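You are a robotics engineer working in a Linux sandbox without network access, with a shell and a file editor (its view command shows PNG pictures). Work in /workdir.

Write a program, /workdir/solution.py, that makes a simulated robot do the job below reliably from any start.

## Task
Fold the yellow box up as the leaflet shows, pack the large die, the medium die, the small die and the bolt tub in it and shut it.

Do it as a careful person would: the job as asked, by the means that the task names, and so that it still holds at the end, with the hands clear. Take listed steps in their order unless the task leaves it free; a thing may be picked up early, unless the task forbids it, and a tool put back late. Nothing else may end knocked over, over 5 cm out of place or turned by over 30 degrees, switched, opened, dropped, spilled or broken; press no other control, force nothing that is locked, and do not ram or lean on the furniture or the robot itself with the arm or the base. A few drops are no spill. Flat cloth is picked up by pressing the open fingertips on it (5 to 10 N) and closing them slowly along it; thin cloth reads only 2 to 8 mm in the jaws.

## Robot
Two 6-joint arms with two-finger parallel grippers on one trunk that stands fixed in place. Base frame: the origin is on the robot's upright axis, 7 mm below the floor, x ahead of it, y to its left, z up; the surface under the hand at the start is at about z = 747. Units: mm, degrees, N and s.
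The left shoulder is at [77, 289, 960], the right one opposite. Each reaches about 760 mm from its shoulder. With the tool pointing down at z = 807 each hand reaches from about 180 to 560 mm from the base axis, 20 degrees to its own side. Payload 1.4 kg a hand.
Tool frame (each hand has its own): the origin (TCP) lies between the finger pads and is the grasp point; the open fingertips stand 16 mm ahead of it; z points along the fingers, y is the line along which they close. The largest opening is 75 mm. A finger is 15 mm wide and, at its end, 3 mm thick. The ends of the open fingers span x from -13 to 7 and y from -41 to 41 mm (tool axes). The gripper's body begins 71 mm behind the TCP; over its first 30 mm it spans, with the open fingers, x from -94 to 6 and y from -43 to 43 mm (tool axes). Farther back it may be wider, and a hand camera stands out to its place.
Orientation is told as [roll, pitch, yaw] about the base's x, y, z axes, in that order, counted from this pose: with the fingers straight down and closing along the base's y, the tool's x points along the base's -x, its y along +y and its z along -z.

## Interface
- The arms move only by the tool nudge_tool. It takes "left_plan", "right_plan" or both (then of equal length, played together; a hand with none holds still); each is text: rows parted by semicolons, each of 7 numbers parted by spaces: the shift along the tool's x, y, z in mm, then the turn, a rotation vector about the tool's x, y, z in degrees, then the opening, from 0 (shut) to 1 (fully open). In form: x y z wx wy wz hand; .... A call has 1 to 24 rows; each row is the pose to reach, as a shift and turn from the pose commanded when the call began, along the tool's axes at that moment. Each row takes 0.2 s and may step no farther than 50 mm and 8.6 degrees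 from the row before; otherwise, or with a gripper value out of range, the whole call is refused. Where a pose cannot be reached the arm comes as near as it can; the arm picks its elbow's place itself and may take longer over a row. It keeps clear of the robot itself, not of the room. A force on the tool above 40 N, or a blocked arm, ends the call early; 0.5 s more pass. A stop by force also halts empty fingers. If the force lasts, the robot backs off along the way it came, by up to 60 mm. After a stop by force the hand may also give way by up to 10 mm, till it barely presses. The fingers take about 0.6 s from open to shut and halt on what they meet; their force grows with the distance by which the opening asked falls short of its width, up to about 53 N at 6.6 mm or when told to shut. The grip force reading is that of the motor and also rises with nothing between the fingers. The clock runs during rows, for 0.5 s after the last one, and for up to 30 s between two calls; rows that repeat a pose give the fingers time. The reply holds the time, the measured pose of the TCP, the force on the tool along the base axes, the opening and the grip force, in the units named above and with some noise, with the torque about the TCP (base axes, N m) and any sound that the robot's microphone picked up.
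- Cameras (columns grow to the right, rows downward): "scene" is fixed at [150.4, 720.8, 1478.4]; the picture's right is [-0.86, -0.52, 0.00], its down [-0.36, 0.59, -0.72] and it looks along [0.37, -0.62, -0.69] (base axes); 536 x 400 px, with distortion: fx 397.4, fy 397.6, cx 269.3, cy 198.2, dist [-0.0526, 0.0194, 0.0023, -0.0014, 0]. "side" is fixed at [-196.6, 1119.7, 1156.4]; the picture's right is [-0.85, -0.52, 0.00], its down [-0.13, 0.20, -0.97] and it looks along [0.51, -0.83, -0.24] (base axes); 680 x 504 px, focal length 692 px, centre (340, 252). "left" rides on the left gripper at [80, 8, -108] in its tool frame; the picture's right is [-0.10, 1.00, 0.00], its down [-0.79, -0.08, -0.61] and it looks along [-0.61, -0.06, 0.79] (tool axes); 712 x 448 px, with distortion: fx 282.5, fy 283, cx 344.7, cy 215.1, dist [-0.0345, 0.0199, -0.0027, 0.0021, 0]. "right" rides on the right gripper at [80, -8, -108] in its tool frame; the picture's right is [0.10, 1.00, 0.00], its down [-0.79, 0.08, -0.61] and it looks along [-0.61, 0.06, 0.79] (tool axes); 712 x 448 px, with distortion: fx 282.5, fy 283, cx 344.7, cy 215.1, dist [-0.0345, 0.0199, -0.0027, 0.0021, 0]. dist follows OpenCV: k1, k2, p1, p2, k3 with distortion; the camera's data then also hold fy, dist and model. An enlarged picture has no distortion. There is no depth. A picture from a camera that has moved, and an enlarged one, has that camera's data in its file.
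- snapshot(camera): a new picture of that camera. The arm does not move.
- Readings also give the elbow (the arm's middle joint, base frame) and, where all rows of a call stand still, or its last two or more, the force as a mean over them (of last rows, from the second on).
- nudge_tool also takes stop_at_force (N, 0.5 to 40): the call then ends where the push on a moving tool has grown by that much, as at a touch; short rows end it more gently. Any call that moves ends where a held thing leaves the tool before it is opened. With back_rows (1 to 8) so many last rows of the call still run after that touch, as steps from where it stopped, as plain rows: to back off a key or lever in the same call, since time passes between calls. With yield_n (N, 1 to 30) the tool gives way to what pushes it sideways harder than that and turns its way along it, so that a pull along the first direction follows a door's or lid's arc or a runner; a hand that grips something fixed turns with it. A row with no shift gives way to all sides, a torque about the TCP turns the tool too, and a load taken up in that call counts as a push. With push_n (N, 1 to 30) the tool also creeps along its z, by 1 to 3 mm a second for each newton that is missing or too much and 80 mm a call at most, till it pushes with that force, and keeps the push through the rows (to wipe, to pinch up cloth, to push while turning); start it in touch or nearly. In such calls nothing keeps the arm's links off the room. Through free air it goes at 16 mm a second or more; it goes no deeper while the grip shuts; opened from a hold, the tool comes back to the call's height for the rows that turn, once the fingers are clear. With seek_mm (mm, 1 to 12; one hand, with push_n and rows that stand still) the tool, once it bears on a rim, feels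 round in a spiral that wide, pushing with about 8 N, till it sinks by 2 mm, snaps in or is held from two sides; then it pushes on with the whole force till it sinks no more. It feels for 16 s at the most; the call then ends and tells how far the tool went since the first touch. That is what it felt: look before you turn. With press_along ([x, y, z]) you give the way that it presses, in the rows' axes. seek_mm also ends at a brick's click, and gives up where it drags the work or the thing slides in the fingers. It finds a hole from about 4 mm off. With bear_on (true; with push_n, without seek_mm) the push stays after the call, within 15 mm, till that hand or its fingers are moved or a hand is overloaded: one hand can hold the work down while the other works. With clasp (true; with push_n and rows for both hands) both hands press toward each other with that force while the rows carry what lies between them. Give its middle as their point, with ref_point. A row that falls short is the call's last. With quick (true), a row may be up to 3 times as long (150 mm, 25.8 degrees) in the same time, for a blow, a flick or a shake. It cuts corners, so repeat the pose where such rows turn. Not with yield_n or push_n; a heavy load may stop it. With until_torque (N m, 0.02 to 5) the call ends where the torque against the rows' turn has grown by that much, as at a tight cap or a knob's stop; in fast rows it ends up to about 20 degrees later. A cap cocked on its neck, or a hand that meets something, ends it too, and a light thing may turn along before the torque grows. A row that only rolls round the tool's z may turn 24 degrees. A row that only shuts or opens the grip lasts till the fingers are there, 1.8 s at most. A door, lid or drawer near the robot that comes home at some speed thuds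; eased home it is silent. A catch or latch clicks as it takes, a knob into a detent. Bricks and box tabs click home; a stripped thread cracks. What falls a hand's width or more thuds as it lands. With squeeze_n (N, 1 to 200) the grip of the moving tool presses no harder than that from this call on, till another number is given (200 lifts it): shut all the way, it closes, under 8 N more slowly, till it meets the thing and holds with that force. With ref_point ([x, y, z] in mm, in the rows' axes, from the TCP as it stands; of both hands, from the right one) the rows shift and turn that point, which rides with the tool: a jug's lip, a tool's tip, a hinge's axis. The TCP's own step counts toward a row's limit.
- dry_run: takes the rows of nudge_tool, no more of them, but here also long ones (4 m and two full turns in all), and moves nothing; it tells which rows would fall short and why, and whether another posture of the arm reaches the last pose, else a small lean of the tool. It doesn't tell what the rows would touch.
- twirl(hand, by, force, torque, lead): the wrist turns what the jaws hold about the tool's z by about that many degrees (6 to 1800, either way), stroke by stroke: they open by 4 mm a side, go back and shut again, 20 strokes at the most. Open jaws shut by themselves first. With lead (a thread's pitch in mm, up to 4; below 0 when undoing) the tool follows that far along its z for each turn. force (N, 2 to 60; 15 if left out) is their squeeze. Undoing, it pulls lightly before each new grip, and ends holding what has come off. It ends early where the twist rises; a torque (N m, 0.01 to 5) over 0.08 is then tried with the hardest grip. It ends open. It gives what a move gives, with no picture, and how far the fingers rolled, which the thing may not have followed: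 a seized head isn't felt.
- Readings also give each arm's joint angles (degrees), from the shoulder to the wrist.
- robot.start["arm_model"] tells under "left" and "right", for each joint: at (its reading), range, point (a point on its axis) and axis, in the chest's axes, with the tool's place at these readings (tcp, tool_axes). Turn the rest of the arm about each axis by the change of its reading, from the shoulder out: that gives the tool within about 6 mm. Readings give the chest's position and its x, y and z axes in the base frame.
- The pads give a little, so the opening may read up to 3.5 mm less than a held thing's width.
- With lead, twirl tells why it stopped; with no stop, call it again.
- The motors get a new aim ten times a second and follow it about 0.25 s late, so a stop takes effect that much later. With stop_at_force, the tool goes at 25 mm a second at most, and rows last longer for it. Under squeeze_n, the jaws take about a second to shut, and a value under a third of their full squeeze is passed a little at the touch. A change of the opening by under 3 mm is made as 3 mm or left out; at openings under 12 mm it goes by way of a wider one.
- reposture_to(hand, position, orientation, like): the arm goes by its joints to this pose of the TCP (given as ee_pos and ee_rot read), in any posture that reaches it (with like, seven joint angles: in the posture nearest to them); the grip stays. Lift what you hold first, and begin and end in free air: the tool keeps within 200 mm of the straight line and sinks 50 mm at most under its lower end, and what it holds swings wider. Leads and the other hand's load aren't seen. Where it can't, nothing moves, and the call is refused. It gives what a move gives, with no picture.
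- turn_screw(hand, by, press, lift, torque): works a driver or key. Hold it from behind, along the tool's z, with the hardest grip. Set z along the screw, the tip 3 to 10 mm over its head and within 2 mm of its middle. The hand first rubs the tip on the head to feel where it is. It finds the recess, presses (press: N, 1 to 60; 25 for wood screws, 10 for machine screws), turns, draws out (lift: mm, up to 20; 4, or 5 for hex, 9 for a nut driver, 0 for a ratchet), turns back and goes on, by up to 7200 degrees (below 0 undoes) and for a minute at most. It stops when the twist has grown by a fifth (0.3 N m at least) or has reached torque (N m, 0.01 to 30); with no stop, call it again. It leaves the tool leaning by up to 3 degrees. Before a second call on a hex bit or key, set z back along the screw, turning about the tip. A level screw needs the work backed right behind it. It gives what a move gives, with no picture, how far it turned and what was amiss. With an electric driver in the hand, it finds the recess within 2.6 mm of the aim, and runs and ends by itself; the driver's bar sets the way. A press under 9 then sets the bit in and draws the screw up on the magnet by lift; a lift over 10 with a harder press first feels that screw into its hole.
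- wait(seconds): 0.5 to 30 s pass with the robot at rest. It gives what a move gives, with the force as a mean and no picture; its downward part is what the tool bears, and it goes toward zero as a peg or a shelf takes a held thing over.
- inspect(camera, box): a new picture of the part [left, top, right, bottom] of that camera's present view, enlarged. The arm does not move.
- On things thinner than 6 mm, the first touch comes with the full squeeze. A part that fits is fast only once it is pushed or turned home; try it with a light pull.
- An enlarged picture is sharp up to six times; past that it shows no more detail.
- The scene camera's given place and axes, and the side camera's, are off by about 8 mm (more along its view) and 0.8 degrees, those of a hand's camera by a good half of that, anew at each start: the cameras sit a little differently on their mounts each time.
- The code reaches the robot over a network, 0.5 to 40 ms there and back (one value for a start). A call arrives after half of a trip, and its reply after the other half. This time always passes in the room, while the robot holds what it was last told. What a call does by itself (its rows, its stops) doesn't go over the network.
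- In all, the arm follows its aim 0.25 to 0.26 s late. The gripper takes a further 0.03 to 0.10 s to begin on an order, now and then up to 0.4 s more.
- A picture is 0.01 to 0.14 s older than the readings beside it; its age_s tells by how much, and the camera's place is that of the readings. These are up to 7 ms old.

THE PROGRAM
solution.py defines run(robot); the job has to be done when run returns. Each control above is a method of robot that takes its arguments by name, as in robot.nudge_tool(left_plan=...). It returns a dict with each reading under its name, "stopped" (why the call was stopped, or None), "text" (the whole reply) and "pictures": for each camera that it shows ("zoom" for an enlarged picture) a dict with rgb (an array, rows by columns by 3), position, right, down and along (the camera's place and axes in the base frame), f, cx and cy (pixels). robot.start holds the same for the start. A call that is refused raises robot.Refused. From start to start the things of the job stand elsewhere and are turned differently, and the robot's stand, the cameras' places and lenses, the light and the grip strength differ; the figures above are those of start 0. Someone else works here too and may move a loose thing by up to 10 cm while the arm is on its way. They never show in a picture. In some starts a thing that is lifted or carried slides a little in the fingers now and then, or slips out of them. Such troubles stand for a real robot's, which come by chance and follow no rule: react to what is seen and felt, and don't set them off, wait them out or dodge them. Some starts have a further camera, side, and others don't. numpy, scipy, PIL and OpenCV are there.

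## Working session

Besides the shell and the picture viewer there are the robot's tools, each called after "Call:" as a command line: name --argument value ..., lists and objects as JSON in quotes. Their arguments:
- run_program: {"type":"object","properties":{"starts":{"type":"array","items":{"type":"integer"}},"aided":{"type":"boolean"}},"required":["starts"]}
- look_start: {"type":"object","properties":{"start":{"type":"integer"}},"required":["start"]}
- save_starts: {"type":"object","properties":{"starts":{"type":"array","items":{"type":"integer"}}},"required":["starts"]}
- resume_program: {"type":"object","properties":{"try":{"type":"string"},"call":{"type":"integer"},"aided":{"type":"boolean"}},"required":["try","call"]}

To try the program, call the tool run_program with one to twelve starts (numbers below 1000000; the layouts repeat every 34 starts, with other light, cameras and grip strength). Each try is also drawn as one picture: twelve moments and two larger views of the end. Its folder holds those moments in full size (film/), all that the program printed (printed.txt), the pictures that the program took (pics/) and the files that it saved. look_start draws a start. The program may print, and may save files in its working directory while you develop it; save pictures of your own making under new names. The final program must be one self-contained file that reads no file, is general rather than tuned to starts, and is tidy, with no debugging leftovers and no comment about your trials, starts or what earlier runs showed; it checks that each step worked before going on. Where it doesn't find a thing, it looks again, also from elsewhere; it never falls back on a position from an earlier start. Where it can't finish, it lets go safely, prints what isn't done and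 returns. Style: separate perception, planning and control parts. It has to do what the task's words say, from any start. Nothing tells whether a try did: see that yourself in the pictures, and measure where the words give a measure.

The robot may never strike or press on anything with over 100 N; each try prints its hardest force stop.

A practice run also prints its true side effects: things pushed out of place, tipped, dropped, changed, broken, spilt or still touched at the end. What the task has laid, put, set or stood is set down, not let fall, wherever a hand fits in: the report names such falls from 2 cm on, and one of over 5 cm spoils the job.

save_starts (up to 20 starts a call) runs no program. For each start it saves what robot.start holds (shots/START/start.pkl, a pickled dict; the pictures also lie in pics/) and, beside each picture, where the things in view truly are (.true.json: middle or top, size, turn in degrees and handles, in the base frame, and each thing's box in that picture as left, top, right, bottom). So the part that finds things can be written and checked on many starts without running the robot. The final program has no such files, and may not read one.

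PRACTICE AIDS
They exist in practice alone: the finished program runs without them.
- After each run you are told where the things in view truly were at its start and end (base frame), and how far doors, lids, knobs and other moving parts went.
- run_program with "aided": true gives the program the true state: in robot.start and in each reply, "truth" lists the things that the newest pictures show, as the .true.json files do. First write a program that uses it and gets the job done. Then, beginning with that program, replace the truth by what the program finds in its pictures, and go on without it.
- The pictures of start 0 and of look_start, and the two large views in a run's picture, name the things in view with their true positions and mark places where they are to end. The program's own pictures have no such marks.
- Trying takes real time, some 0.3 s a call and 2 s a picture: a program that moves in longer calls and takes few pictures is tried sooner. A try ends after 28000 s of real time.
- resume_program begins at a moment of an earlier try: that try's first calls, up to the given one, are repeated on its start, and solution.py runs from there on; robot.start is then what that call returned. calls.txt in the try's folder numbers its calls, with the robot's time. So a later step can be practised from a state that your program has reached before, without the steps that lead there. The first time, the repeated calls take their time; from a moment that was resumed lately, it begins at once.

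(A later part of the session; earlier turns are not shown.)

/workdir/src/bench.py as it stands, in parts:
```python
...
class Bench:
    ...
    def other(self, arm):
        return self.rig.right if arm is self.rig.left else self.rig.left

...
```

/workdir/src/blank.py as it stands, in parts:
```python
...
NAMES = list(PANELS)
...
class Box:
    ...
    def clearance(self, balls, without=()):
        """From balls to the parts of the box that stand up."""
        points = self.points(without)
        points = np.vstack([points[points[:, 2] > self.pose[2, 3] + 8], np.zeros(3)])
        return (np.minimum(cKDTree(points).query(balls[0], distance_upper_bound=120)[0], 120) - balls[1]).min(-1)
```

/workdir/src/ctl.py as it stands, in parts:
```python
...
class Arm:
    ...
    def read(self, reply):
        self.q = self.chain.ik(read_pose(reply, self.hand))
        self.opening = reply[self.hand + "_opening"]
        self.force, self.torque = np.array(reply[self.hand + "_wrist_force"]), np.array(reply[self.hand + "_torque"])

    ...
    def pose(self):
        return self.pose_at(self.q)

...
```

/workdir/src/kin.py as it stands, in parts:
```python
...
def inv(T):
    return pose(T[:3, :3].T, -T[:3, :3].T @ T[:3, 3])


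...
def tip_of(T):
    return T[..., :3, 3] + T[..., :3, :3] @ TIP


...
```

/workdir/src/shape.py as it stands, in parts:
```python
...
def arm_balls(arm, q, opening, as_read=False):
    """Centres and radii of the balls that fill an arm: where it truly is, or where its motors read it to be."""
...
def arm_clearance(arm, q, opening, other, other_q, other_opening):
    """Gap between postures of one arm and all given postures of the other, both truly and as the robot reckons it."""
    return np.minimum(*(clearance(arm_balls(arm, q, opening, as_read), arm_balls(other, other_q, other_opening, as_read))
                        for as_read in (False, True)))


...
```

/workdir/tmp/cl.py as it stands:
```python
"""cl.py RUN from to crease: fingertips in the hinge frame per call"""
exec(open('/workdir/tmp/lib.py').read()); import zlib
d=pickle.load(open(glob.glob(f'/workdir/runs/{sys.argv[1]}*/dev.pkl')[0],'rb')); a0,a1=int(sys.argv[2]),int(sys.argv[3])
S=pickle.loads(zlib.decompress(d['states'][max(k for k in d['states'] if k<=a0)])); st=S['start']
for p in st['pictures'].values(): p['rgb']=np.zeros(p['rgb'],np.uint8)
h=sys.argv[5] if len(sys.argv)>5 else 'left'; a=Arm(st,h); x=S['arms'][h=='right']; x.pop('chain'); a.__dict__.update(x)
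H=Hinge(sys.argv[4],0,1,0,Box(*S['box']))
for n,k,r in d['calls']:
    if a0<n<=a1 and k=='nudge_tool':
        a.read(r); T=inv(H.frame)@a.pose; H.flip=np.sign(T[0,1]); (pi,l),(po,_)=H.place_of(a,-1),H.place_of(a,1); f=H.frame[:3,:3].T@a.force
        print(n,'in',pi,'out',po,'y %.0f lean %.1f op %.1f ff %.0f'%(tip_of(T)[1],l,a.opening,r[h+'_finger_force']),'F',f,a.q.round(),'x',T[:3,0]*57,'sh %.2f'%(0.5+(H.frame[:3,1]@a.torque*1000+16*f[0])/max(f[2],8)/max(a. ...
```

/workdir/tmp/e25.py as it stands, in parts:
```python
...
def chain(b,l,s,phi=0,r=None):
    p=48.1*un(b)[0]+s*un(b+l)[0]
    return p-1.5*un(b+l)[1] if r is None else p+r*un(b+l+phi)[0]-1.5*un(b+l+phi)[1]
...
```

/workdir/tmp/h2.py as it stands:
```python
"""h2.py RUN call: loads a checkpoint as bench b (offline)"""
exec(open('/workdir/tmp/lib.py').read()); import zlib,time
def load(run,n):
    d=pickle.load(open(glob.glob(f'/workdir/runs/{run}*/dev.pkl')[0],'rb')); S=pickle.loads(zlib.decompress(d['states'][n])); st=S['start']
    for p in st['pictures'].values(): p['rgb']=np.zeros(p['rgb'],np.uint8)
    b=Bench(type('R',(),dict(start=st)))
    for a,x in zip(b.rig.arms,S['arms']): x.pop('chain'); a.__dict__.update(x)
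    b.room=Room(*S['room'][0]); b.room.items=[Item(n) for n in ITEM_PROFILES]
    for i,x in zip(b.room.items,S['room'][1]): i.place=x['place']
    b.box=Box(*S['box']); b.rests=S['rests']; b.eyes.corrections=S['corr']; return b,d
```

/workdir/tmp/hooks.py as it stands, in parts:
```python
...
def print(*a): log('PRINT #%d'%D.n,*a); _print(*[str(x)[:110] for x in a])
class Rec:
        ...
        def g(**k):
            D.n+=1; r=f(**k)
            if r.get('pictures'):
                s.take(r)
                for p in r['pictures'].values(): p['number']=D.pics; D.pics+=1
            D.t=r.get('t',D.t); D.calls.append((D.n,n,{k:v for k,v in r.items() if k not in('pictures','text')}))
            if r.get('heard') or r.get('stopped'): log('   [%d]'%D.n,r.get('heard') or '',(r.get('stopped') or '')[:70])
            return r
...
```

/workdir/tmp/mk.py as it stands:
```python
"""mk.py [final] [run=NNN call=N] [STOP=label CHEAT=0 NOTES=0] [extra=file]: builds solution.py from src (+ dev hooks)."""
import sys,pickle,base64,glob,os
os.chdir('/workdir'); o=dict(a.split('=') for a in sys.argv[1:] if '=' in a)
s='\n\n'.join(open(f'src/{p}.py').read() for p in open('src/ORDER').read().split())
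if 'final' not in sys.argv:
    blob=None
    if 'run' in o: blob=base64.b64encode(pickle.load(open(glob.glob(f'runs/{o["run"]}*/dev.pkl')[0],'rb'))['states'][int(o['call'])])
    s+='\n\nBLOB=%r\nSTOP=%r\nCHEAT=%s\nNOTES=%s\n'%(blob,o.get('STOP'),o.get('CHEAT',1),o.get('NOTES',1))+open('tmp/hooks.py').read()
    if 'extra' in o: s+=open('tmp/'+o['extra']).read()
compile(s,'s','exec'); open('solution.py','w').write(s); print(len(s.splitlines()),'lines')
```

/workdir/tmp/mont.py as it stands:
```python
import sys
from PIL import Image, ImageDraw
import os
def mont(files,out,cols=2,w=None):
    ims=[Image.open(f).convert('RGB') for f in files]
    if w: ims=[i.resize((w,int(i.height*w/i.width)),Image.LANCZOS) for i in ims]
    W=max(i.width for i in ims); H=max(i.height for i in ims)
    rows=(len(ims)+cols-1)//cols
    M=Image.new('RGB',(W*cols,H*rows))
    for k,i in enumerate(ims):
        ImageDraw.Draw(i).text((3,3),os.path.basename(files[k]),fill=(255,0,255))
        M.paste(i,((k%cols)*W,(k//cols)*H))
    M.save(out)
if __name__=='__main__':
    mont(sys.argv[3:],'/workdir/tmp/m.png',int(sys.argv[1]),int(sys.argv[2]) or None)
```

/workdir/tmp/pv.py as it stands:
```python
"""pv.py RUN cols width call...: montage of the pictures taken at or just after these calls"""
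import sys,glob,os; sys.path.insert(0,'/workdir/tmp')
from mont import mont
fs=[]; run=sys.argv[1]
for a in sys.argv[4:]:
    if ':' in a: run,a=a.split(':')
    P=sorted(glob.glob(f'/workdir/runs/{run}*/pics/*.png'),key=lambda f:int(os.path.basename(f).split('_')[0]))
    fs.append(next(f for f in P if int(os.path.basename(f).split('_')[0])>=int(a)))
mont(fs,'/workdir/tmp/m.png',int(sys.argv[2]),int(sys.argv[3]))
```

Call:
run_program --starts '[2,7,10,21]' --aided true

```text
start 2: the program ran to its end; ended at 885 s after 526 calls; force stops 0; side effects: none; picture: runs/103_start2/film.png
truly, at the start (base frame, mm): yellow box middle [434.0, 75.0, 737.0], turned -38.0 degrees; large die middle [303.0, -249.0, 752.0], turned 79.0 degrees; yellow box inside top [435.0, 76.0, 738.0], turned -38.0 degrees; medium die middle [459.0, -245.0, 750.0], turned -93.0 degrees; small die middle [369.0, -311.0, 749.0], turned -131.0 degrees; bolt tub middle [288.0, -319.0, 751.0], turned -86.0 degrees; yellow box left front ear middle [287.0, 66.0, 737.0], turned to -0.0 degrees (shut 90.0, open 0.0); yellow box wall top middle [358.0, -22.0, 737.0], turned to -0.0 degrees (shut 90.0, open 0.0); yellow box inner wall middle [342.0, -43.0, 737.0], turned to 0.0 degrees (shut 90.0, open 0.0); yellow box front wall middle [375.0, 0.0, 737.0], turned to -0.0 degrees (shut 90.0, open 0.0); yellow box left side middle [347.0, 143.0, 737.0], turned to 0.0 degrees (shut 90.0, open 0.0); yellow box right front ear middle [461.0, -70.0, 737.0], turned to -0.0 degrees (shut 90.0, open 0.0); yellow box left back ear middle [406.0, 218.0, 737.0], turned to 0.0 degrees (shut 90.0, open 0.0); yellow box right side middle [521.0, 7.0, 737.0], turned to 0.0 degrees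 (shut 90.0, open 0.0); yellow box back wall middle [493.0, 150.0, 737.0], turned to -0.0 degrees (shut 90.0, open 0.0); yellow box right back ear middle [580.0, 82.0, 737.0], turned to 0.0 degrees (shut 90.0, open 0.0)
truly, at the end (base frame, mm): yellow box middle [411.0, 41.0, 737.0], turned 0.0 degrees; large die middle [303.0, -249.0, 752.0], turned 79.0 degrees; yellow box inside top [411.0, 43.0, 739.0], turned 0.0 degrees; medium die middle [459.0, -245.0, 750.0], turned -93.0 degrees; small die middle [369.0, -311.0, 749.0], turned -131.0 degrees; bolt tub middle [288.0, -319.0, 751.0], turned -86.0 degrees; yellow box left lid wing middle [312.0, 231.0, 737.0], turned to 0.1 degrees (shut 90.0, open 0.0); yellow box lid flap middle [412.0, 313.0, 737.0], turned to 0.2 degrees (shut 90.0, open 0.0); yellow box lid middle [412.0, 227.0, 737.0], turned to -0.0 degrees (shut 90.0, open 0.0); yellow box left back ear middle [344.0, 110.0, 767.0], turned to 89.8 degrees (shut 90.0, open 0.0); yellow box back wall middle [411.0, 137.0, 737.0], turned to 0.0 degrees (shut 90.0, open 0.0); yellow box right lid wing middle [512.0, 230.0, 737.0], turned to 0.1 degrees (shut 90.0, open 0.0); caddy middle [529.0, 553.0, 748.0], turned -97.0 degrees; yellow box inner wall middle [410.0, -78.0, 774.0], turned to 77.5 degrees (shut 90.0, open 0.0); yellow box right back ear middle [478.0, 119.0, 765.0], turned to 67.7 degrees (shut 90.0, open 0.0); yellow box left side middle [318.0, 41.0, 760.0], turned to 74.1 degrees (shut 90.0, open 0.0)
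truly, parts that move: yellow box left front ear turns from 90 (shut) to 0 (open) degrees: -0 at the start, -13.4 to 163.3 on the way, 47.2 at the end; yellow box wall top turns from 90 (shut) to 0 (open) degrees: -0 at the start, -1.3 to 98 on the way, 12.8 at the end; yellow box inner wall turns from 90 (shut) to 0 (open) degrees: 0 at the start, -0.5 to 137.5 on the way, 77.5 at the end; yellow box front wall turns from 90 (shut) to 0 (open) degrees: -0 at the start, -3.2 to 93.2 on the way, 12.9 at the end; yellow box left side turns from 90 (shut) to 0 (open) degrees: 0 at the start, 0 to 141.3 on the way, 74.1 at the end; yellow box right front ear turns from 90 (shut) to 0 (open) degrees: -0 at the start, -14.5 to 157.9 on the way, 85 at the end; yellow box left back ear turns from 90 (shut) to 0 (open) degrees: 0 at the start, -13.4 to 165.4 on the way, 89.8 at the end; yellow box right side turns from 90 (shut) to 0 (open) degrees: 0 at the start, 0 to 141.7 on the way, 79.5 at the end
Not done: the front does not fold

start 7: the program ran to its end; ended at 774 s after 431 calls; force stops 2, the hardest at 40 N; side effects: none; picture: runs/103_start7/film.png
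truly, at the start (base frame, mm): yellow box middle [483.0, 167.0, 750.0], turned 19.0 degrees; large die middle [570.0, -85.0, 765.0], turned 109.0 degrees; yellow box inside top [483.0, 169.0, 751.0], turned 19.0 degrees; medium die middle [538.0, -234.0, 763.0], turned 4.0 degrees; small die middle [447.0, -81.0, 762.0], turned 117.0 degrees; bolt tub middle [356.0, -157.0, 764.0], turned 23.0 degrees; yellow box left side middle [379.0, 132.0, 750.0], turned to 0.0 degrees (shut 90.0, open 0.0); yellow box left back ear middle [348.0, 222.0, 750.0], turned to 0.0 degrees (shut 90.0, open 0.0); yellow box left front ear middle [410.0, 40.0, 750.0], turned to -0.0 degrees (shut 90.0, open 0.0); yellow box back wall middle [453.0, 258.0, 750.0], turned to -0.0 degrees (shut 90.0, open 0.0); yellow box front wall middle [514.0, 76.0, 750.0], turned to -0.0 degrees (shut 90.0, open 0.0); yellow box left lid wing middle [328.0, 315.0, 750.0], turned to 0.0 degrees (shut 90.0, open 0.0); yellow box wall top middle [523.0, 51.0, 750.0], turned to -0.0 degrees (shut 90.0, open 0.0); yellow box inner wall middle [531.0, 25.0, 750.0], turned to 0.0 degrees (shut 90.0, open 0.0); yellow box lid middle [424.0, 344.0, 750.0], turned to -0.0 degrees (shut 90.0, open 0.0); yellow box right side middle [588.0, 203.0, 750.0], turned to 0.0 degrees (shut 90.0, open 0.0)
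truly, at the end (base frame, mm): yellow box middle [436.0, 157.0, 750.0], turned -15.0 degrees; large die middle [570.0, -85.0, 765.0], turned 109.0 degrees; yellow box inside top [437.0, 158.0, 752.0], turned -15.0 degrees; medium die middle [538.0, -234.0, 763.0], turned 4.0 degrees; small die middle [447.0, -81.0, 762.0], turned 117.0 degrees; bolt tub middle [356.0, -157.0, 764.0], turned 23.0 degrees; yellow box left lid wing middle [387.0, 365.0, 750.0], turned to 0.2 degrees (shut 90.0, open 0.0); yellow box left back ear middle [383.0, 240.0, 783.0], turned to 91.0 degrees (shut 90.0, open 0.0); yellow box lid middle [483.0, 337.0, 750.0], turned to 0.0 degrees (shut 90.0, open 0.0); yellow box lid flap middle [504.0, 420.0, 750.0], turned to 0.0 degrees (shut 90.0, open 0.0); yellow box back wall middle [460.0, 249.0, 750.0], turned to -0.0 degrees (shut 90.0, open 0.0); yellow box left side middle [342.0, 181.0, 772.0], turned to 64.9 degrees (shut 90.0, open 0.0); yellow box right back ear middle [517.0, 208.0, 779.0], turned to 85.9 degrees (shut 90.0, open 0.0); yellow box right lid wing middle [580.0, 315.0, 750.0], turned to 0.0 degrees (shut 90.0, open 0.0); yellow box left front ear middle [350.0, 106.0, 784.0], turned to 85.6 degrees (shut 90.0, open 0.0); yellow box right side middle [525.0, 134.0, 774.0], turned to 77.4 degrees (shut 90.0, open 0.0)
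truly, parts that move: yellow box left side turns from 90 (shut) to 0 (open) degrees: 0 at the start, 0 to 132.2 on the way, 64.9 at the end; yellow box left back ear turns from 90 (shut) to 0 (open) degrees: 0 at the start, 0 to 165.7 on the way, 91 at the end; yellow box left front ear turns from 90 (shut) to 0 (open) degrees: -0 at the start, -0 to 162.3 on the way, 85.6 at the end; yellow box back wall turns from 90 (shut) to 0 (open) degrees: -0 at the start, -1.1 to 0.9 on the way, -0 at the end; yellow box front wall turns from 90 (shut) to 0 (open) degrees: -0 at the start, -3.5 to 2.3 on the way, 0 at the end; yellow box left lid wing turns from 90 (shut) to 0 (open) degrees: 0 at the start, 0 to 0.2 on the way, 0.2 at the end; yellow box wall top turns from 90 (shut) to 0 (open) degrees: -0 at the start, -0.2 to 2.3 on the way, 0.4 at the end; yellow box inner wall turns from 90 (shut) to 0 (open) degrees: 0 at the start, -0.4 to 1.7 on the way, -0.4 at the end
Trying again: stopped in row 10 (right hand): the force on the tool passed its limit at 40 N (the readings are from after th
Trying again: stopped in row 11 (right hand): the force on the tool passed its limit at 40 N (the readings are from after th
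Not done: the top does not fold

start 10: the program ran to its end; ended at 615 s after 359 calls; force stops 0; side effects: none; picture: runs/103_start10/film.png
truly, at the start (base frame, mm): yellow box middle [433.0, 79.0, 733.0], turned 8.0 degrees; large die middle [606.0, -165.0, 748.0], turned -45.0 degrees; yellow box inside top [433.0, 81.0, 734.0], turned 8.0 degrees; medium die middle [403.0, -212.0, 746.0], turned 47.0 degrees; small die middle [490.0, -215.0, 745.0], turned 85.0 degrees; bolt tub middle [366.0, -135.0, 747.0], turned 47.0 degrees; yellow box left side middle [324.0, 64.0, 733.0], turned to 0.0 degrees (shut 90.0, open 0.0); yellow box left front ear middle [337.0, -32.0, 733.0], turned to -0.0 degrees (shut 90.0, open 0.0); yellow box left back ear middle [311.0, 159.0, 733.0], turned to 0.0 degrees (shut 90.0, open 0.0); yellow box front wall middle [446.0, -15.0, 733.0], turned to -0.0 degrees (shut 90.0, open 0.0); yellow box wall top middle [450.0, -43.0, 733.0], turned to -0.0 degrees (shut 90.0, open 0.0); yellow box back wall middle [420.0, 174.0, 733.0], turned to -0.0 degrees (shut 90.0, open 0.0); yellow box inner wall middle [454.0, -69.0, 733.0], turned to 0.0 degrees (shut 90.0, open 0.0); yellow box left lid wing middle [309.0, 253.0, 733.0], turned to 0.0 degrees (shut 90.0, open 0.0); yellow box lid middle [408.0, 264.0, 733.0], turned to -0.0 degrees (shut 90.0, open 0.0); yellow box right side middle [543.0, 94.0, 733.0], turned to 0.0 degrees (shut 90.0, open 0.0)
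truly, at the end (base frame, mm): yellow box middle [387.0, 127.0, 733.0], turned -1.0 degrees; large die middle [606.0, -165.0, 748.0], turned -45.0 degrees; yellow box inside top [387.0, 129.0, 735.0], turned -1.0 degrees; medium die middle [403.0, -212.0, 746.0], turned 47.0 degrees; small die middle [490.0, -215.0, 745.0], turned 85.0 degrees; bolt tub middle [366.0, -135.0, 747.0], turned 47.0 degrees; yellow box lid flap middle [391.0, 400.0, 733.0], turned to 0.1 degrees (shut 90.0, open 0.0); yellow box lid middle [389.0, 314.0, 733.0], turned to 0.0 degrees (shut 90.0, open 0.0); yellow box left lid wing middle [289.0, 318.0, 733.0], turned to 0.1 degrees (shut 90.0, open 0.0); yellow box right lid wing middle [490.0, 315.0, 733.0], turned to 0.0 degrees (shut 90.0, open 0.0); yellow box back wall middle [388.0, 223.0, 733.0], turned to 0.3 degrees (shut 90.0, open 0.0); yellow box left back ear middle [320.0, 197.0, 763.0], turned to 89.1 degrees (shut 90.0, open 0.0); yellow box right back ear middle [457.0, 195.0, 764.0], turned to 90.7 degrees (shut 90.0, open 0.0); caddy middle [451.0, 637.0, 744.0], turned -90.0 degrees; yellow box left side middle [294.0, 129.0, 756.0], turned to 73.2 degrees (shut 90.0, open 0.0); yellow box right side middle [482.0, 126.0, 756.0], turned to 70.4 degrees (shut 90.0, open 0.0)
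truly, parts that move: yellow box left side turns from 90 (shut) to 0 (open) degrees: 0 at the start, 0 to 137 on the way, 73.2 at the end; yellow box left front ear turns from 90 (shut) to 0 (open) degrees: -0 at the start, -4.9 to 164 on the way, 85.5 at the end; yellow box left back ear turns from 90 (shut) to 0 (open) degrees: 0 at the start, -4.9 to 165.9 on the way, 89.1 at the end; yellow box front wall turns from 90 (shut) to 0 (open) degrees: -0 at the start, -8.1 to 0.3 on the way, -1.2 at the end; yellow box wall top turns from 90 (shut) to 0 (open) degrees: -0 at the start, -0.2 to 3.2 on the way, 0.5 at the end; yellow box back wall turns from 90 (shut) to 0 (open) degrees: -0 at the start, -1.1 to 0.4 on the way, 0.3 at the end; yellow box inner wall turns from 90 (shut) to 0 (open) degrees: 0 at the start, 0 to 4.4 on the way, 0.4 at the end; yellow box left lid wing turns from 90 (shut) to 0 (open) degrees: 0 at the start, 0 to 0.1 on the way, 0.1 at the end
Trying again: a pose is out of reach
Trying again: a pose is out of reach
Trying again: a pose is out of reach
Trying again: a pose is out of reach
Trying again: a pose is out of reach
Trying again: a pose is out of reach
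Not done: the far_front_ear does not fold

start 21: the program ran to its end; ended at 677 s after 395 calls; force stops 0; side effects: none; picture: runs/103_start21/film.png
truly, at the start (base frame, mm): yellow box middle [431.0, 101.0, 747.0], turned 10.0 degrees; large die middle [468.0, -178.0, 762.0], turned -132.0 degrees; yellow box inside top [431.0, 102.0, 748.0], turned 10.0 degrees; medium die middle [274.0, -77.0, 760.0], turned 166.0 degrees; small die middle [359.0, -219.0, 759.0], turned 170.0 degrees; bolt tub middle [445.0, -95.0, 761.0], turned 6.0 degrees; yellow box left side middle [322.0, 82.0, 747.0], turned to 0.0 degrees (shut 90.0, open 0.0); yellow box left back ear middle [306.0, 176.0, 747.0], turned to 0.0 degrees (shut 90.0, open 0.0); yellow box left front ear middle [339.0, -14.0, 747.0], turned to -0.0 degrees (shut 90.0, open 0.0); yellow box back wall middle [415.0, 195.0, 747.0], turned to -0.0 degrees (shut 90.0, open 0.0); yellow box front wall middle [448.0, 6.0, 747.0], turned to -0.0 degrees (shut 90.0, open 0.0); yellow box wall top middle [452.0, -21.0, 747.0], turned to -0.0 degrees (shut 90.0, open 0.0); yellow box left lid wing middle [300.0, 270.0, 747.0], turned to 0.0 degrees (shut 90.0, open 0.0); yellow box inner wall middle [457.0, -47.0, 747.0], turned to 0.0 degrees (shut 90.0, open 0.0); yellow box lid middle [399.0, 284.0, 747.0], turned to -0.0 degrees (shut 90.0, open 0.0); yellow box right side middle [540.0, 120.0, 747.0], turned to 0.0 degrees (shut 90.0, open 0.0)
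truly, at the end (base frame, mm): yellow box middle [404.0, 121.0, 747.0], turned -22.0 degrees; large die middle [468.0, -178.0, 762.0], turned -132.0 degrees; yellow box inside top [404.0, 122.0, 748.0], turned -22.0 degrees; medium die middle [274.0, -77.0, 760.0], turned 166.0 degrees; small die middle [359.0, -219.0, 759.0], turned 170.0 degrees; bolt tub middle [445.0, -96.0, 761.0], turned 6.0 degrees; yellow box left lid wing middle [380.0, 333.0, 747.0], turned to 0.0 degrees (shut 90.0, open 0.0); yellow box left back ear middle [367.0, 208.0, 776.0], turned to 90.8 degrees (shut 90.0, open 0.0); yellow box lid flap middle [504.0, 374.0, 747.0], turned to 0.3 degrees (shut 90.0, open 0.0); yellow box lid middle [472.0, 294.0, 747.0], turned to 0.0 degrees (shut 90.0, open 0.0); yellow box back wall middle [439.0, 210.0, 747.0], turned to -0.0 degrees (shut 90.0, open 0.0); yellow box left side middle [318.0, 154.0, 770.0], turned to 76.7 degrees (shut 90.0, open 0.0); yellow box right back ear middle [493.0, 161.0, 778.0], turned to 84.6 degrees (shut 90.0, open 0.0); yellow box right lid wing middle [566.0, 260.0, 747.0], turned to 0.1 degrees (shut 90.0, open 0.0); caddy middle [486.0, 637.0, 758.0], turned -95.0 degrees; yellow box left front ear middle [319.0, 79.0, 777.0], turned to 86.3 degrees (shut 90.0, open 0.0)
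truly, parts that move: yellow box left side turns from 90 (shut) to 0 (open) degrees: 0 at the start, 0 to 138.9 on the way, 76.7 at the end; yellow box left back ear turns from 90 (shut) to 0 (open) degrees: 0 at the start, -8.6 to 165.2 on the way, 90.8 at the end; yellow box left front ear turns from 90 (shut) to 0 (open) degrees: -0 at the start, -8.6 to 164.1 on the way, 86.3 at the end; yellow box back wall turns from 90 (shut) to 0 (open) degrees: -0 at the start, -1.8 to 0.6 on the way, -0 at the end; yellow box front wall turns from 90 (shut) to 0 (open) degrees: -0 at the start, -2.3 to 8.8 on the way, 0 at the end; yellow box wall top turns from 90 (shut) to 0 (open) degrees: -0 at the start, -0.3 to 1.8 on the way, 0.5 at the end; yellow box left lid wing turns from 90 (shut) to 0 (open) degrees: 0 at the start, 0 to 0 on the way, 0 at the end; yellow box inner wall turns from 90 (shut) to 0 (open) degrees: 0 at the start, -0.2 to 1.1 on the way, -0.2 at the end
Trying again: the right hand has no free way
Not done: the top does not fold
```

```bash
cd /workdir; python tmp/lg.py 103
```

```text
== 103_start10 
   find#53 2 ['s2', 'm1', 'l2', 'b1']
   find#55 3 ['s1', 'm1', 'l1', 'b2']
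survey #55 t=76 wall 71 13 rms [1.  0.8 0.8 0.2 0.1 0.2] ['scene', 'side'] [422.   74.5 729.6] 7
#55 near_side l: 18 28 37 66 75
#114 far_side l: -1 -1 3 20 29 39
   [207]  stopped in row 3 (left hand): the held thing left the tool; the comman 73
#213 near_front_ear r:  [#221 moved 25/9] 86
#233 near_back_ear l: 89
#250 far_back_ear l: 78 90 [#284 moved 6/2 tilt 1]
#285 carry l to (385,140,0)  [#297 moved 4/0]
#297 far_front_ear l:
PRINT #302 Trying again: a pose is out of reach  [#308 moved 5/0]
#308 far_front_ear l:
PRINT #309 Trying again: a pose is out of reach
#315 far_front_ear l:
PRINT #320 Trying again: a pose is out of reach  [#326 moved 5/0]
#326 far_front_ear l:
PRINT #327 Trying again: a pose is out of reach
#333 far_front_ear l:
PRINT #338 Trying again: a pose is out of reach  [#344 moved 5/0]
#344 far_front_ear l:
PRINT #345 Trying again: a pose is out of reach
PRINT #351 Not done: the far_front_ear does not fold
END #359 t=615 wall 563
== 103_start2 
   find#55 2 ['l0', 'm1', 's1', 'b1']
   find#57 3 ['l3', 's2', 'm6', 'b3']
survey #57 t=81 wall 73 14 rms [1.  1.2 1.4 0.1 0.2 0.2] ['scene', 'side'] [423.9  76.4 735.6] -38
#57 near_side r: 0 20
   [92]  stopped in row 15 (right hand): the held thing left the tool; the comm 32 [#97 moved 6/2]
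#97 near_side r: 67 77
#117 far_side r: -1 18 30 63 74 79
#189 near_back_ear l: 91
#206 near_front_ear l: 85
#226 carry l to (355,80,-20)  [#236 nbe=43(seen 90)]
#236 far_back_ear l: 85
#254 near_back_ear l:
   [268]  stopped in row 1 (left hand): the held thing left the tool; the comman 91
#276 far_front_ear r: 51
   [306]  stopped in row 1 (left hand): the held thing left the tool; the comman 82
#314 top r:  [#326 moved 6/1 nfe=76(seen 84)]
   caught#331 tip [  50.4 -162.1   10. ] dev [ 3.4 -2.4  2.7] op 26.7 ffe=85
   lifted#333 tip [  52.1 -111.    60.6] dev [ 5.1 13.3  6.7] op 26.0 ffe=85 0
#339 top r:
   caught#349 tip [  47.8 -162.1    9.9] dev [ 0.8 -2.4  2. ] op 26.7 ffe=85
   lifted#351 tip [  52.9 -110.7   60.6] dev [ 5.9 13.2  6.4] op 26.0 inner=-0 ffe=85 1
#357 carry l to (400,40,0)  [#367 fbe=67(seen 84)]
#367 top r:  [#375 ns=56(seen 73) nfe=-6(seen 69)]
   caught#379 tip [   3.5 -155.4    9.2] dev [3.5 4.3 1.8] op 26.7 ffe=84
   lifted#381 tip [  -6.9 -104.1   60.8] dev [-6.9 19.8  6.3] op 26.0 ffe=84 2
#387 top r:  [#395 nfe=18(seen -7)]
   caught#399 tip [   2.  -156.6    8. ] dev [2.  3.1 0.9] op 26.5 fbe=68
   lifted#401 tip [   2.  -128.9   47.4] dev [ 2.  -4.7 -4.7] op 26.3 top=49 inner=14 fbe=68 10 [#406 top=22(seen 10) inner=1(seen 14)]
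#407 front r:
   rolling#417 tip [-26.9 -94.8  63.1] dev [-1.9  8.2  1.3] op 65.9 front=76 top=50 inner=10 nfe=92 ffe=86
   rolling#419 tip [-26.9 -75.6  64.7] dev [-1.9 11.5  3. ] op 65.9 front=93 top=51 inner=10 ns=66 nfe=119 ffe=105
   rolling#421 tip [-27.  -71.7  57.1] dev [-2.   4.9  6.5] op 65.7 front=93 top=62 inner=13 ns=76 nfe=127 fs=82 ffe=112
   rolling#423 tip [-27.1 -69.6  53.9] dev [-2.2  1.7 17.6] op 61.4 front=93 top=66 inner=15 ns=79 nfe=130 fs=83 ffe=113
   rolled#425 tip [-27.8 -64.5  49.5] dev [-2.8  5.6 24.4] op 50.2 front=92 top=69 inner=20 ns=85 nfe=132 fs=86 ffe=113
   pinched#427 tip [-23.8 -63.2  50.4] dev [ 1.1  4.9 37.9] op 0.0 front=91 top=85 inner=4 ns=88 nfe=100 fs=88 ffe=108
   rocked#429 tip [-28.3 -65.3  41.6] dev [-3.3  2.8 29.1] op 0.0 front=91 top=93 ns=91 nfe=100 fs=92 ffe=108
   released#431 tip [-26.1 -68.3  71. ] dev [-1.1 -0.2 -1.5] op 30.2 front=77 top=68 inner=9 ns=81 nfe=87 fs=81 ffe=87
   pressed#438 tip [-34.7 -68.1  42.6] dev [-9.7 -2.6 -9.9] op 0.0 front=57 top=98 inner=14 ns=90 nfe=88 fs=90 ffe=91 53,92 [#443 ag0.68 front=62(seen 53) top=65(seen 92) inner=8(seen 93) ns=78(seen 91) nfe=81(seen 90) fs=80(seen 88)]
#444 front r:  [#451 front=51(seen 60)]
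   rolling#455 tip [-29.1 -94.   61.5] dev [-4.1  9.  -0.4] op 66.3 front=64 top=72 ns=74 nfe=83
   rolling#457 tip [-29.9 -75.3  60.9] dev [-4.9 11.8 -0.7] op 66.3 front=81 top=74 inner=10 nfe=109 ffe=101
   rolling#459 tip [-29.5 -65.2  48.7] dev [-4.6 11.4 -1.8] op 66.4 front=91 top=81 inner=11 ns=89 nfe=123 fs=89 ffe=114
   rolling#461 tip [-30.  -64.3  45.5] dev [-5.   7.   9.1] op 63.2 front=90 top=84 inner=12 ns=92 nfe=121 fs=91 ffe=113
   rolled#463 tip [-30.4 -58.7  44.2] dev [-5.4 11.4 19.1] op 49.8 front=89 top=84 inner=14 ns=92 nfe=120 fs=91 ffe=111
   pinched#465 tip [-29.3 -64.2  44.4] dev [-4.3  3.9 31.8] op 15.4 front=91 top=-1 inner=129 ns=92 nfe=99 fs=88 ffe=94
   rocked#467 tip [-34.1 -69.7  37.6] dev [-9.1 -1.6 25.1] op 9.3 front=91 top=16 inner=137 ns=92 nfe=91 fs=89 ffe=90
   released#469 tip [-27.  -71.5  70.1] dev [-2.  -3.3 -2.4] op 29.8 front=56 top=18 inner=85
   pressed#476 tip [-52.9 -89.3   2.4] dev [-28.  -23.8 -50.2] op 0.0 front=-0 top=8 inner=74 ns=73 nfe=53 14,42 [#481 top=8(seen 42) inner=74(seen 41) ns=73(seen 91) nfe=53(seen 92)]
#482 front r:
   rolling#493 tip [-33.6 -98.1  54.3] dev [-8.6  4.9 -7.5] op 66.3 front=24 top=13 inner=78 ffe=85 fbe=68
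   rolling#495 tip [-34.5 -85.5  49.1] dev [ -9.5   1.5 -12.5] op 66.3 front=24 top=13 inner=78 ffe=85 fbe=68
   rolling#497 tip [-37.1 -86.2  32.3] dev [-12.1  -9.6 -18.3] op 66.3 front=21 top=13 inner=78 ffe=85 fbe=68
   rolling#499 tip [-38.1 -92.9  16.2] dev [-13.2 -21.6 -20.2] op 63.5 front=7 top=14 inner=80 ffe=85 fbe=68
   rolled#501 tip [-40.1 -99.6   7. ] dev [-15.2 -29.5 -18.1] op 50.0 front=-0 top=16 inner=86 ffe=85 fbe=68
   pinched#503 tip [ -39.1 -121.5    9.3] dev [-14.2 -53.4  -3.2] op 2.1 front=-0 top=12 inner=90 nfe=50 ffe=85 fbe=68
   rocked#505 tip [ -41.7 -120.7    6. ] dev [-16.7 -52.5  -6.6] op 2.1 front=-0 top=0 inner=111 nfe=50 ffe=85 fbe=68
   released#507 tip [-24.  -77.6  67.3] dev [ 1.  -9.4 -5.2] op 29.7 front=29 top=16 inner=82 nfe=59 ffe=85 fbe=68
   pressed#514 tip [-57.8 -91.5   2.3] dev [-32.8 -25.9 -50.3] op 0.0 front=-0 top=13 inner=78 nfe=47 ffe=85 fbe=68 8,48 [#519 top=13(seen 48) inner=78(seen 44) ns=74(seen 90) nfe=47(seen 93) ffe=85(seen 92)]
PRINT #520 Not done: the front does not fold
END #526 t=885 wall 877
== 103_start21 
   find#55 2 ['m1', 'l1', 's1', 'b1']
   find#57 3 ['m1', 's1', 'l2', 'b1']
   find#59 4 ['m1', 's1', 'l2', 'b1']
survey #59 t=84 wall 76 14 rms [1.4 0.9 1.6 0.2 0.2 0.2] ['scene', 'side'] [417.6  99.  743.4] 10
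#59 near_side l: 18 30 59 73 78
#119 far_side l: 17 27 34 65 76
#178 far_back_ear l: 85
#199 near_front_ear r: 93 [#216 nfe=86(seen 93)]
#217 near_back_ear l: 91
#236 carry l to (385,120,-20)
#246 far_front_ear r: 64 84 [#287 moved 7/2]
#288 carry l to (430,140,0)
PRINT #288 Trying again: the right hand has no free way
#294 top r:
   caught#306 tip [  -0.1 -160.6    9.7] dev [-0.1 -0.9  2.1] op 26.4 
   lifted#308 tip [   5.4 -107.5   67.2] dev [ 5.4 16.  11.9] op 25.7  -0
#314 top r:
   caught#325 tip [   0.3 -160.3    9.4] dev [ 0.3 -0.6  1.2] op 26.4 
   lifted#327 tip [   5.5 -107.6   65.9] dev [ 5.5 15.8 10.9] op 25.7  -0
#333 top r:
   caught#345 tip [  -0.6 -160.5    9.5] dev [-0.6 -0.9  1.3] op 26.4 
   lifted#347 tip [   5.4 -107.5   66.4] dev [ 5.4 16.  11.5] op 25.7  -1
#353 top r:
   caught#363 tip [  -0.6 -160.3    9.4] dev [-0.6 -0.6  1.3] op 26.4 
   lifted#365 tip [   4.8 -107.6   65.3] dev [ 4.8 15.7 10. ] op 25.7  -0
#371 top r:
   caught#381 tip [  -0.1 -160.2    9.6] dev [-0.1 -0.5  1.4] op 26.4 
   lifted#383 tip [   5.8 -108.    65.3] dev [ 5.8 15.4 10.2] op 25.7  -0
PRINT #389 Not done: the top does not fold
END #395 t=677 wall 642
== 103_start7 
   find#55 2 ['s1', 'l1', 'm2', 'b2']
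   find#57 3 ['s3', 'l2', 'm2', 'b2']
   find#60 4 ['s3', 'l2', 'm2', 'b5']
survey #60 t=90 wall 79 14 rms [0.5 1.  1.1 0.2 0.2 0.2] ['scene', 'side'] [478.8 175.5 747.3] 19
#60 near_side l: 0 0 0 18 29 38 70
#151 far_side l: 16 28
   [184]  stopped in row 3 (left hand): the held thing left the tool; the comman
   [185]  stopped in row 2 (left hand): the held thing left the tool; the comman 65
#191 far_side l: 79
#205 far_back_ear l: 87
#223 near_back_ear l: 91
#242 carry l to (400,160,0)
#254 far_front_ear l: 74 [#275 moved 21/7] 85
#298 near_front_ear l: 85
#321 top r:
   caught#335 tip [ -50.8 -161.1    8.7] dev [-3.8 -1.3  1.7] op 26.6 top=0
   lifted#337 tip [ -46.3 -108.    63.6] dev [ 0.7 16.7 10.8] op 25.9 top=1 1 [#342 moved 5/2]
#343 top r:
   [354]  stopped in row 10 (right hand): the force on the tool passed its limit
PRINT #354 Trying again: stopped in row 10 (right hand): the force on the tool passed its limit at 40 N (the readings are from after the stop); the commanded pose is now 
#360 top r:
   caught#372 tip [ -49.9 -158.1    8.6] dev [-2.9  1.6  1.4] op 26.3 inner=-0
   lifted#374 tip [ -44.8 -106.6   67.4] dev [ 2.2 18.  14.6] op 25.5 inner=0 1 [#379 moved 4/2]
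#380 top r:
   [395]  stopped in row 11 (right hand): the force on the tool passed its limit
PRINT #395 Trying again: stopped in row 11 (right hand): the force on the tool passed its limit at 40 N (the readings are from after the stop); the commanded pose is now 
#401 top r:
   caught#416 tip [ -54.8 -154.7    9.1] dev [-7.8  5.1  2. ] op 26.3 inner=-0
   lifted#418 tip [ -45.5 -107.3   67.7] dev [ 1.5 17.2 14.4] op 25.9 inner=-0 1 [#423 moved 8/3]
PRINT #424 Not done: the top does not fold
END #431 t=774 wall 699
```

```bash
cd /workdir && cat > tmp/cb.py <<'E'
"""cb.py RUN from to hand: tip in the box frame per call, nearest panel"""
exec(open('/workdir/tmp/h2.py').read())
a0,a1=int(sys.argv[2]),int(sys.argv[3]); d=pickle.load(open(glob.glob(f'/workdir/runs/{sys.argv[1]}*/dev.pkl')[0],'rb'))
b,d=load(sys.argv[1],max(k for k in d['states'] if k<=a0)); a=b.rig.arms[sys.argv[4][0]=='r']; o=b.other(a); last=0
for n,k,r in d['calls']:
    if a0<n<=a1 and k=='nudge_tool':
        a.read(r); o.read(r); T=inv(b.box.pose)@a.pose; x=[k[:5]+str(v)[:150] for k,v in r.items() if 'reach' in k]
        if np.abs(a.q-last).max()<.15 and not x: continue
        last=a.q; B=arm_balls(a,a.q,a.opening); c=sorted((round(b.box.clearance(B,[m for m in NAMES if m!=p])),p) for p in NAMES)[:2]
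        print(n,tip_of(T).round(),'z',(T[:2,2]*57).round(),'x',(T[:2,0]*10).round(),'op %.0f'%a.opening,'F',(b.box.pose[:3,:3].T@a.force).round(),*sum(c,()),'arms %.0f'%arm_clearance(a,a.q,a.opening,o,o.q,o.opening),*x,a.q.round() if x else '')
E
python tmp/cb.py 103_start2 226 236 l; python tmp/cb.py 103_start2 357 375 l; python tmp/cb.py 103_start10 297 310 r; grep -n "^#297\|^#308" runs/103_start10/dev.txt
```

```text
227 [-96. 107.  65.] z [1. 0.] x [-4. -9.] op 38 F [-3.  2.  0.] 24 near_back_ear 35 near_side arms 147 
228 [-98. 107.  26.] z [1. 0.] x [-4. -9.] op 38 F [-1. -0.  2.] 11 near_back_ear 29 near_side arms 137 
229 [-83. 108.  29.] z [-1.  1.] x [-4. -9.] op 11 F [-3.  1.  0.] 1 near_back_ear 36 near_side arms 137 
230 [-76.  32.  30.] z [ 0. -0.] x [-4.  9.] op 2 F [ 3. -4.  1.] 11 near_side 34 near_back_ear arms 63 
231 [-83.  29.  30.] z [ 1. -1.] x [-2. 10.] op 4 F [ 4. -4. -1.] 4 near_side 35 near_back_ear arms 47 
232 [-55.  55.  74.] z [0. 0.] x [-9.  4.] op 30 F [-0. -1. -2.] 38 near_side 47 near_back_ear arms 117 
360 [ -76. -104.    1.] z [ 13. -24.] x [0. 9.] op 0 F [-5.  3. 30.] 6 near_front_ear 7 near_side arms 61 
362 [ -76. -104.    1.] z [ 13. -24.] x [0. 9.] op 0 F [-6.  3. 31.] 6 near_front_ear 7 near_side arms 70 
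367 [ -76. -104.    1.] z [ 13. -24.] x [0. 9.] op 0 F [-6.  4. 31.] 6 near_front_ear 7 near_side arms 66 
371 [-82. -79.  66.] z [ 14. -24.] x [1. 9.] op 0 F [ 3. -3. -2.] 14 near_front_ear 21 near_side arms 105 
373 [-81. -79.  55.] z [ 14. -24.] x [1. 9.] op 0 F [ 1. -0.  3.] 6 near_front_ear 16 near_side arms 334 
374 [ -70. -102.   15.] z [ 14. -25.] x [1. 9.] op 0 F [-3.  3.  3.] 7 near_front_ear 10 near_side arms 320 
375 [ -76. -105.    1.] z [ 12. -24.] x [0. 9.] op 0 F [-6.  3. 31.] 7 near_front_ear 7 near_side arms 318 
298 [-164. -458.  202.] z [-0.  1.] x [-9.  3.] op 75 F [ 2.  0. -2.] 65 back 65 far_back_ear arms 522 
299 [-122.  -87.   50.] z [27.  5.] x [-2. 10.] op 0 F [-0.  1.  2.] 26 near_side 27 near_front_ear arms 266 
300 [-99. -82.  10.] z [27.  6.] x [-2. 10.] op 0 F [-4. -1.  2.] 14 near_front_ear 14 near_side arms 274 
301 [-95. -80.  13.] z [28.  6.] x [-2. 10.] op 0 F [-2. -1. -3.] 9 near_front_ear 9 near_side arms 272 
302 [-99. -79.  -1.] z [26.  6.] x [-2. 10.] op 0 F [-8. -1. 25.] 15 near_front_ear 15 near_side arms 275 rightrow 8 (row 8: the arm would meet the robot's body; short by 12.0 mm and 2.0 degrees) [ 44.  30. 140. -22.  93.  99.]
304 [-99. -79.  -1.] z [26.  6.] x [-2. 10.] op 0 F [-7. -1. 25.] 14 near_front_ear 15 near_side arms 275 
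305 [-93. -77.   0.] z [27.  7.] x [-2. 10.] op 15 F [-9. -3. 30.] 4 near_front_ear 4 near_side arms 277 
306 [-143. -106.   19.] z [14. -1.] x [-3. 10.] op 16 F [-1. -1. -4.] 48 near_side 49 near_front_ear arms 278 
309 [-170. -120.    6.] z [16. -4.] x [-2. 10.] op 4 F [ 4.  0. -2.] 65 back 65 far_back_ear arms 288 rightrow 3 (row 3: the arm would meet the robot's body; short by 5.0 mm and 0.0 degrees) [ 46.  19. 144.  -1.  98.  99.]
45:#297 t=521/498 far_front_ear l (1, 24, 164.0) pin [ -55. -152.] tilt 30
48:#308 t=542/514 far_front_ear l (1, 24, 164.0) pin [ -55. -152.] tilt 30
```

```bash
cd /workdir && sed -i "s#{run}\*/dev.pkl#{run}/dev.pkl#; s#{sys.argv\[1\]}\*/dev.pkl#{sys.argv[1]}/dev.pkl#; s#{run}\*/pics#{run}/pics#; s#{o\[\"run\"\]}\*/dev#{o[\"run\"]}/dev#" tmp/h2.py tmp/cb.py tmp/cl.py tmp/pv.py tmp/mk.py; python tmp/cb.py 103_start2 226 236 l; python tmp/cb.py 103_start2 357 361 l; python - <<'E'
exec(open('/workdir/tmp/h2.py').read())
b,d=load('103_start10',308); a=b.rig.right
for n,k,r in d['calls']:
    if 298<n<=310 and k=='nudge_tool':
        a.read(r); c,rad=arm_balls(a,a.q,a.opening,as_read=True); g=np.maximum(c[:,0]-183,c[:,2]-858)-rad; i=g.argmin(); print(n,a.q,g.min().round(),i,len(g),c[i],rad[i],c[-15:-12].ravel())
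print(a.chain.low,a.chain.high,a.chain.points)
E
```

```text
227 [-107.   37.   67.] z [ 15. -14.] x [ -1. -10.] op 36 F [-0.  1.  2.] 25 near_side 33 near_back_ear arms 263 
228 [-106.   34.   69.] z [ 15. -15.] x [ -1. -10.] op 36 F [-0. -0. -2.] 27 near_side 35 near_back_ear arms 261 
229 [-86.  37.  30.] z [ 16. -14.] x [ -1. -10.] op 36 F [-3. -0.  3.] 0 near_back_ear 10 near_side arms 250 
230 [-82.  37.  30.] z [ 17. -15.] x [ -0. -10.] op 2 F [-3.  0.  3.] 0 near_back_ear 3 near_side arms 257 
231 [-163.  -32.   34.] z [ 19. -10.] x [ 2. -9.] op 2 F [ 3.  2. -2.] 61 near_side 65 back arms 273 
232 [-163.  -30.   33.] z [ 19. -10.] x [ 2. -9.] op 2 F [-3. -2.  1.] 62 near_side 65 back arms 275 
233 [-173.  -33.   72.] z [ 19. -10.] x [ 2. -9.] op 35 F [ 1. -0. -4.] 63 near_side 65 back arms 272 
358 [ 16. -32.  82.] z [ -5. -19.] x [-10.  -1.] op 17 F [-5.  0.  1.] 50 far_front_ear 64 far_side arms 132 
359 [100.  37.  74.] z [-12. -15.] x [  1. -10.] op 35 F [-7.  0.  1.] 28 far_side 38 far_back_ear arms 184 
360 [103.  35.  71.] z [-12. -15.] x [  1. -10.] op 35 F [-8. -1.  0.] 28 far_side 37 far_back_ear arms 180 
361 [84. 34. 28.] z [-13. -15.] x [  1. -10.] op 35 F [1. 1. 6.] 5 far_back_ear 9 far_side arms 166 
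299 [ 45.4  14.3 145.1 -11.8  95.1 101.1] 30.0 63 79 [193.9   4.6 905.2] 17.0 [ 270.9  -86.3  966.   245.3 -112.2  986.7  219.6 -138.1 1007.4]
300 [ 43.9  27.3 141.1 -21.3  94.1  99.3] 14.0 63 79 [213.7  14.6 864.6] 17.0 [ 292.1  -76.5  925.7  265.6 -101.9  946.1  239.2 -127.3  966.5]
301 [ 44.1  27.2 140.6 -21.2  94.3  99.2] 16.0 63 79 [215.6  17.5 866.9] 17.0 [ 293.4  -73.9  928.4  266.9  -99.6  948.3  240.3 -125.2  968.3]
302 [ 43.9  30.2 139.8 -22.   93.1  99.1] 15.0 63 79 [215.2  17.  855.9] 17.0 [ 295.8  -73.3  915.6  269.5  -98.5  936.4  243.3 -123.7  957.3]
303 [ 43.9  30.2 139.8 -22.   93.1  99. ] 15.0 63 79 [215.2  17.  856. ] 17.0 [ 296.   -73.3  915.7  269.7  -98.5  936.5  243.4 -123.7  957.4]
304 [ 43.9  30.2 139.9 -22.2  93.1  99. ] 15.0 63 79 [215.   16.9 855.9] 17.0 [ 295.7  -73.5  915.6  269.4  -98.7  936.4  243.1 -123.9  957.2]
305 [ 43.3  30.8 139.7 -24.1  92.3  97.9] 18.0 63 79 [217.9  16.3 856. ] 17.0 [ 299.2  -74.6  915.5  272.3  -99.9  935.3  245.4 -125.2  955.2]
306 [ 43.3  21.5 135.3   6.3  93.9  95.5] 7.0 63 79 [202.5   0.  882.1] 17.0 [ 298.6  -75.4  944.7  277.   -95.7  974.3  255.3 -116.  1004. ]
309 [ 45.7  19.2 144.4  -0.9  98.   99.5] -11.0 63 79 [177.  -14.3 863.9] 17.0 [ 264.8  -90.3  932.1  243.9 -111.6  961.6  223.  -133.   991. ]
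310 [ 45.7  19.2 144.4  -1.   98.   99.5] -11.0 63 79 [177.1 -14.2 864.1] 17.0 [ 264.9  -90.3  932.4  244.  -111.6  961.8  223.  -133.   991.2]
[-148.  -88.   21.  -88.    2. -118.] [173. 118. 175.  88. 178. 118.] [[  59.9 -300.   919.1]
 [  77.9 -291.3  960. ]
 [ 106.6 -277.5 1222.1]
 [ 333.6 -167.6 1224.1]
 [ 369.9 -150.1 1150.5]
 [ 334.4 -166.7 1114.8]]
```

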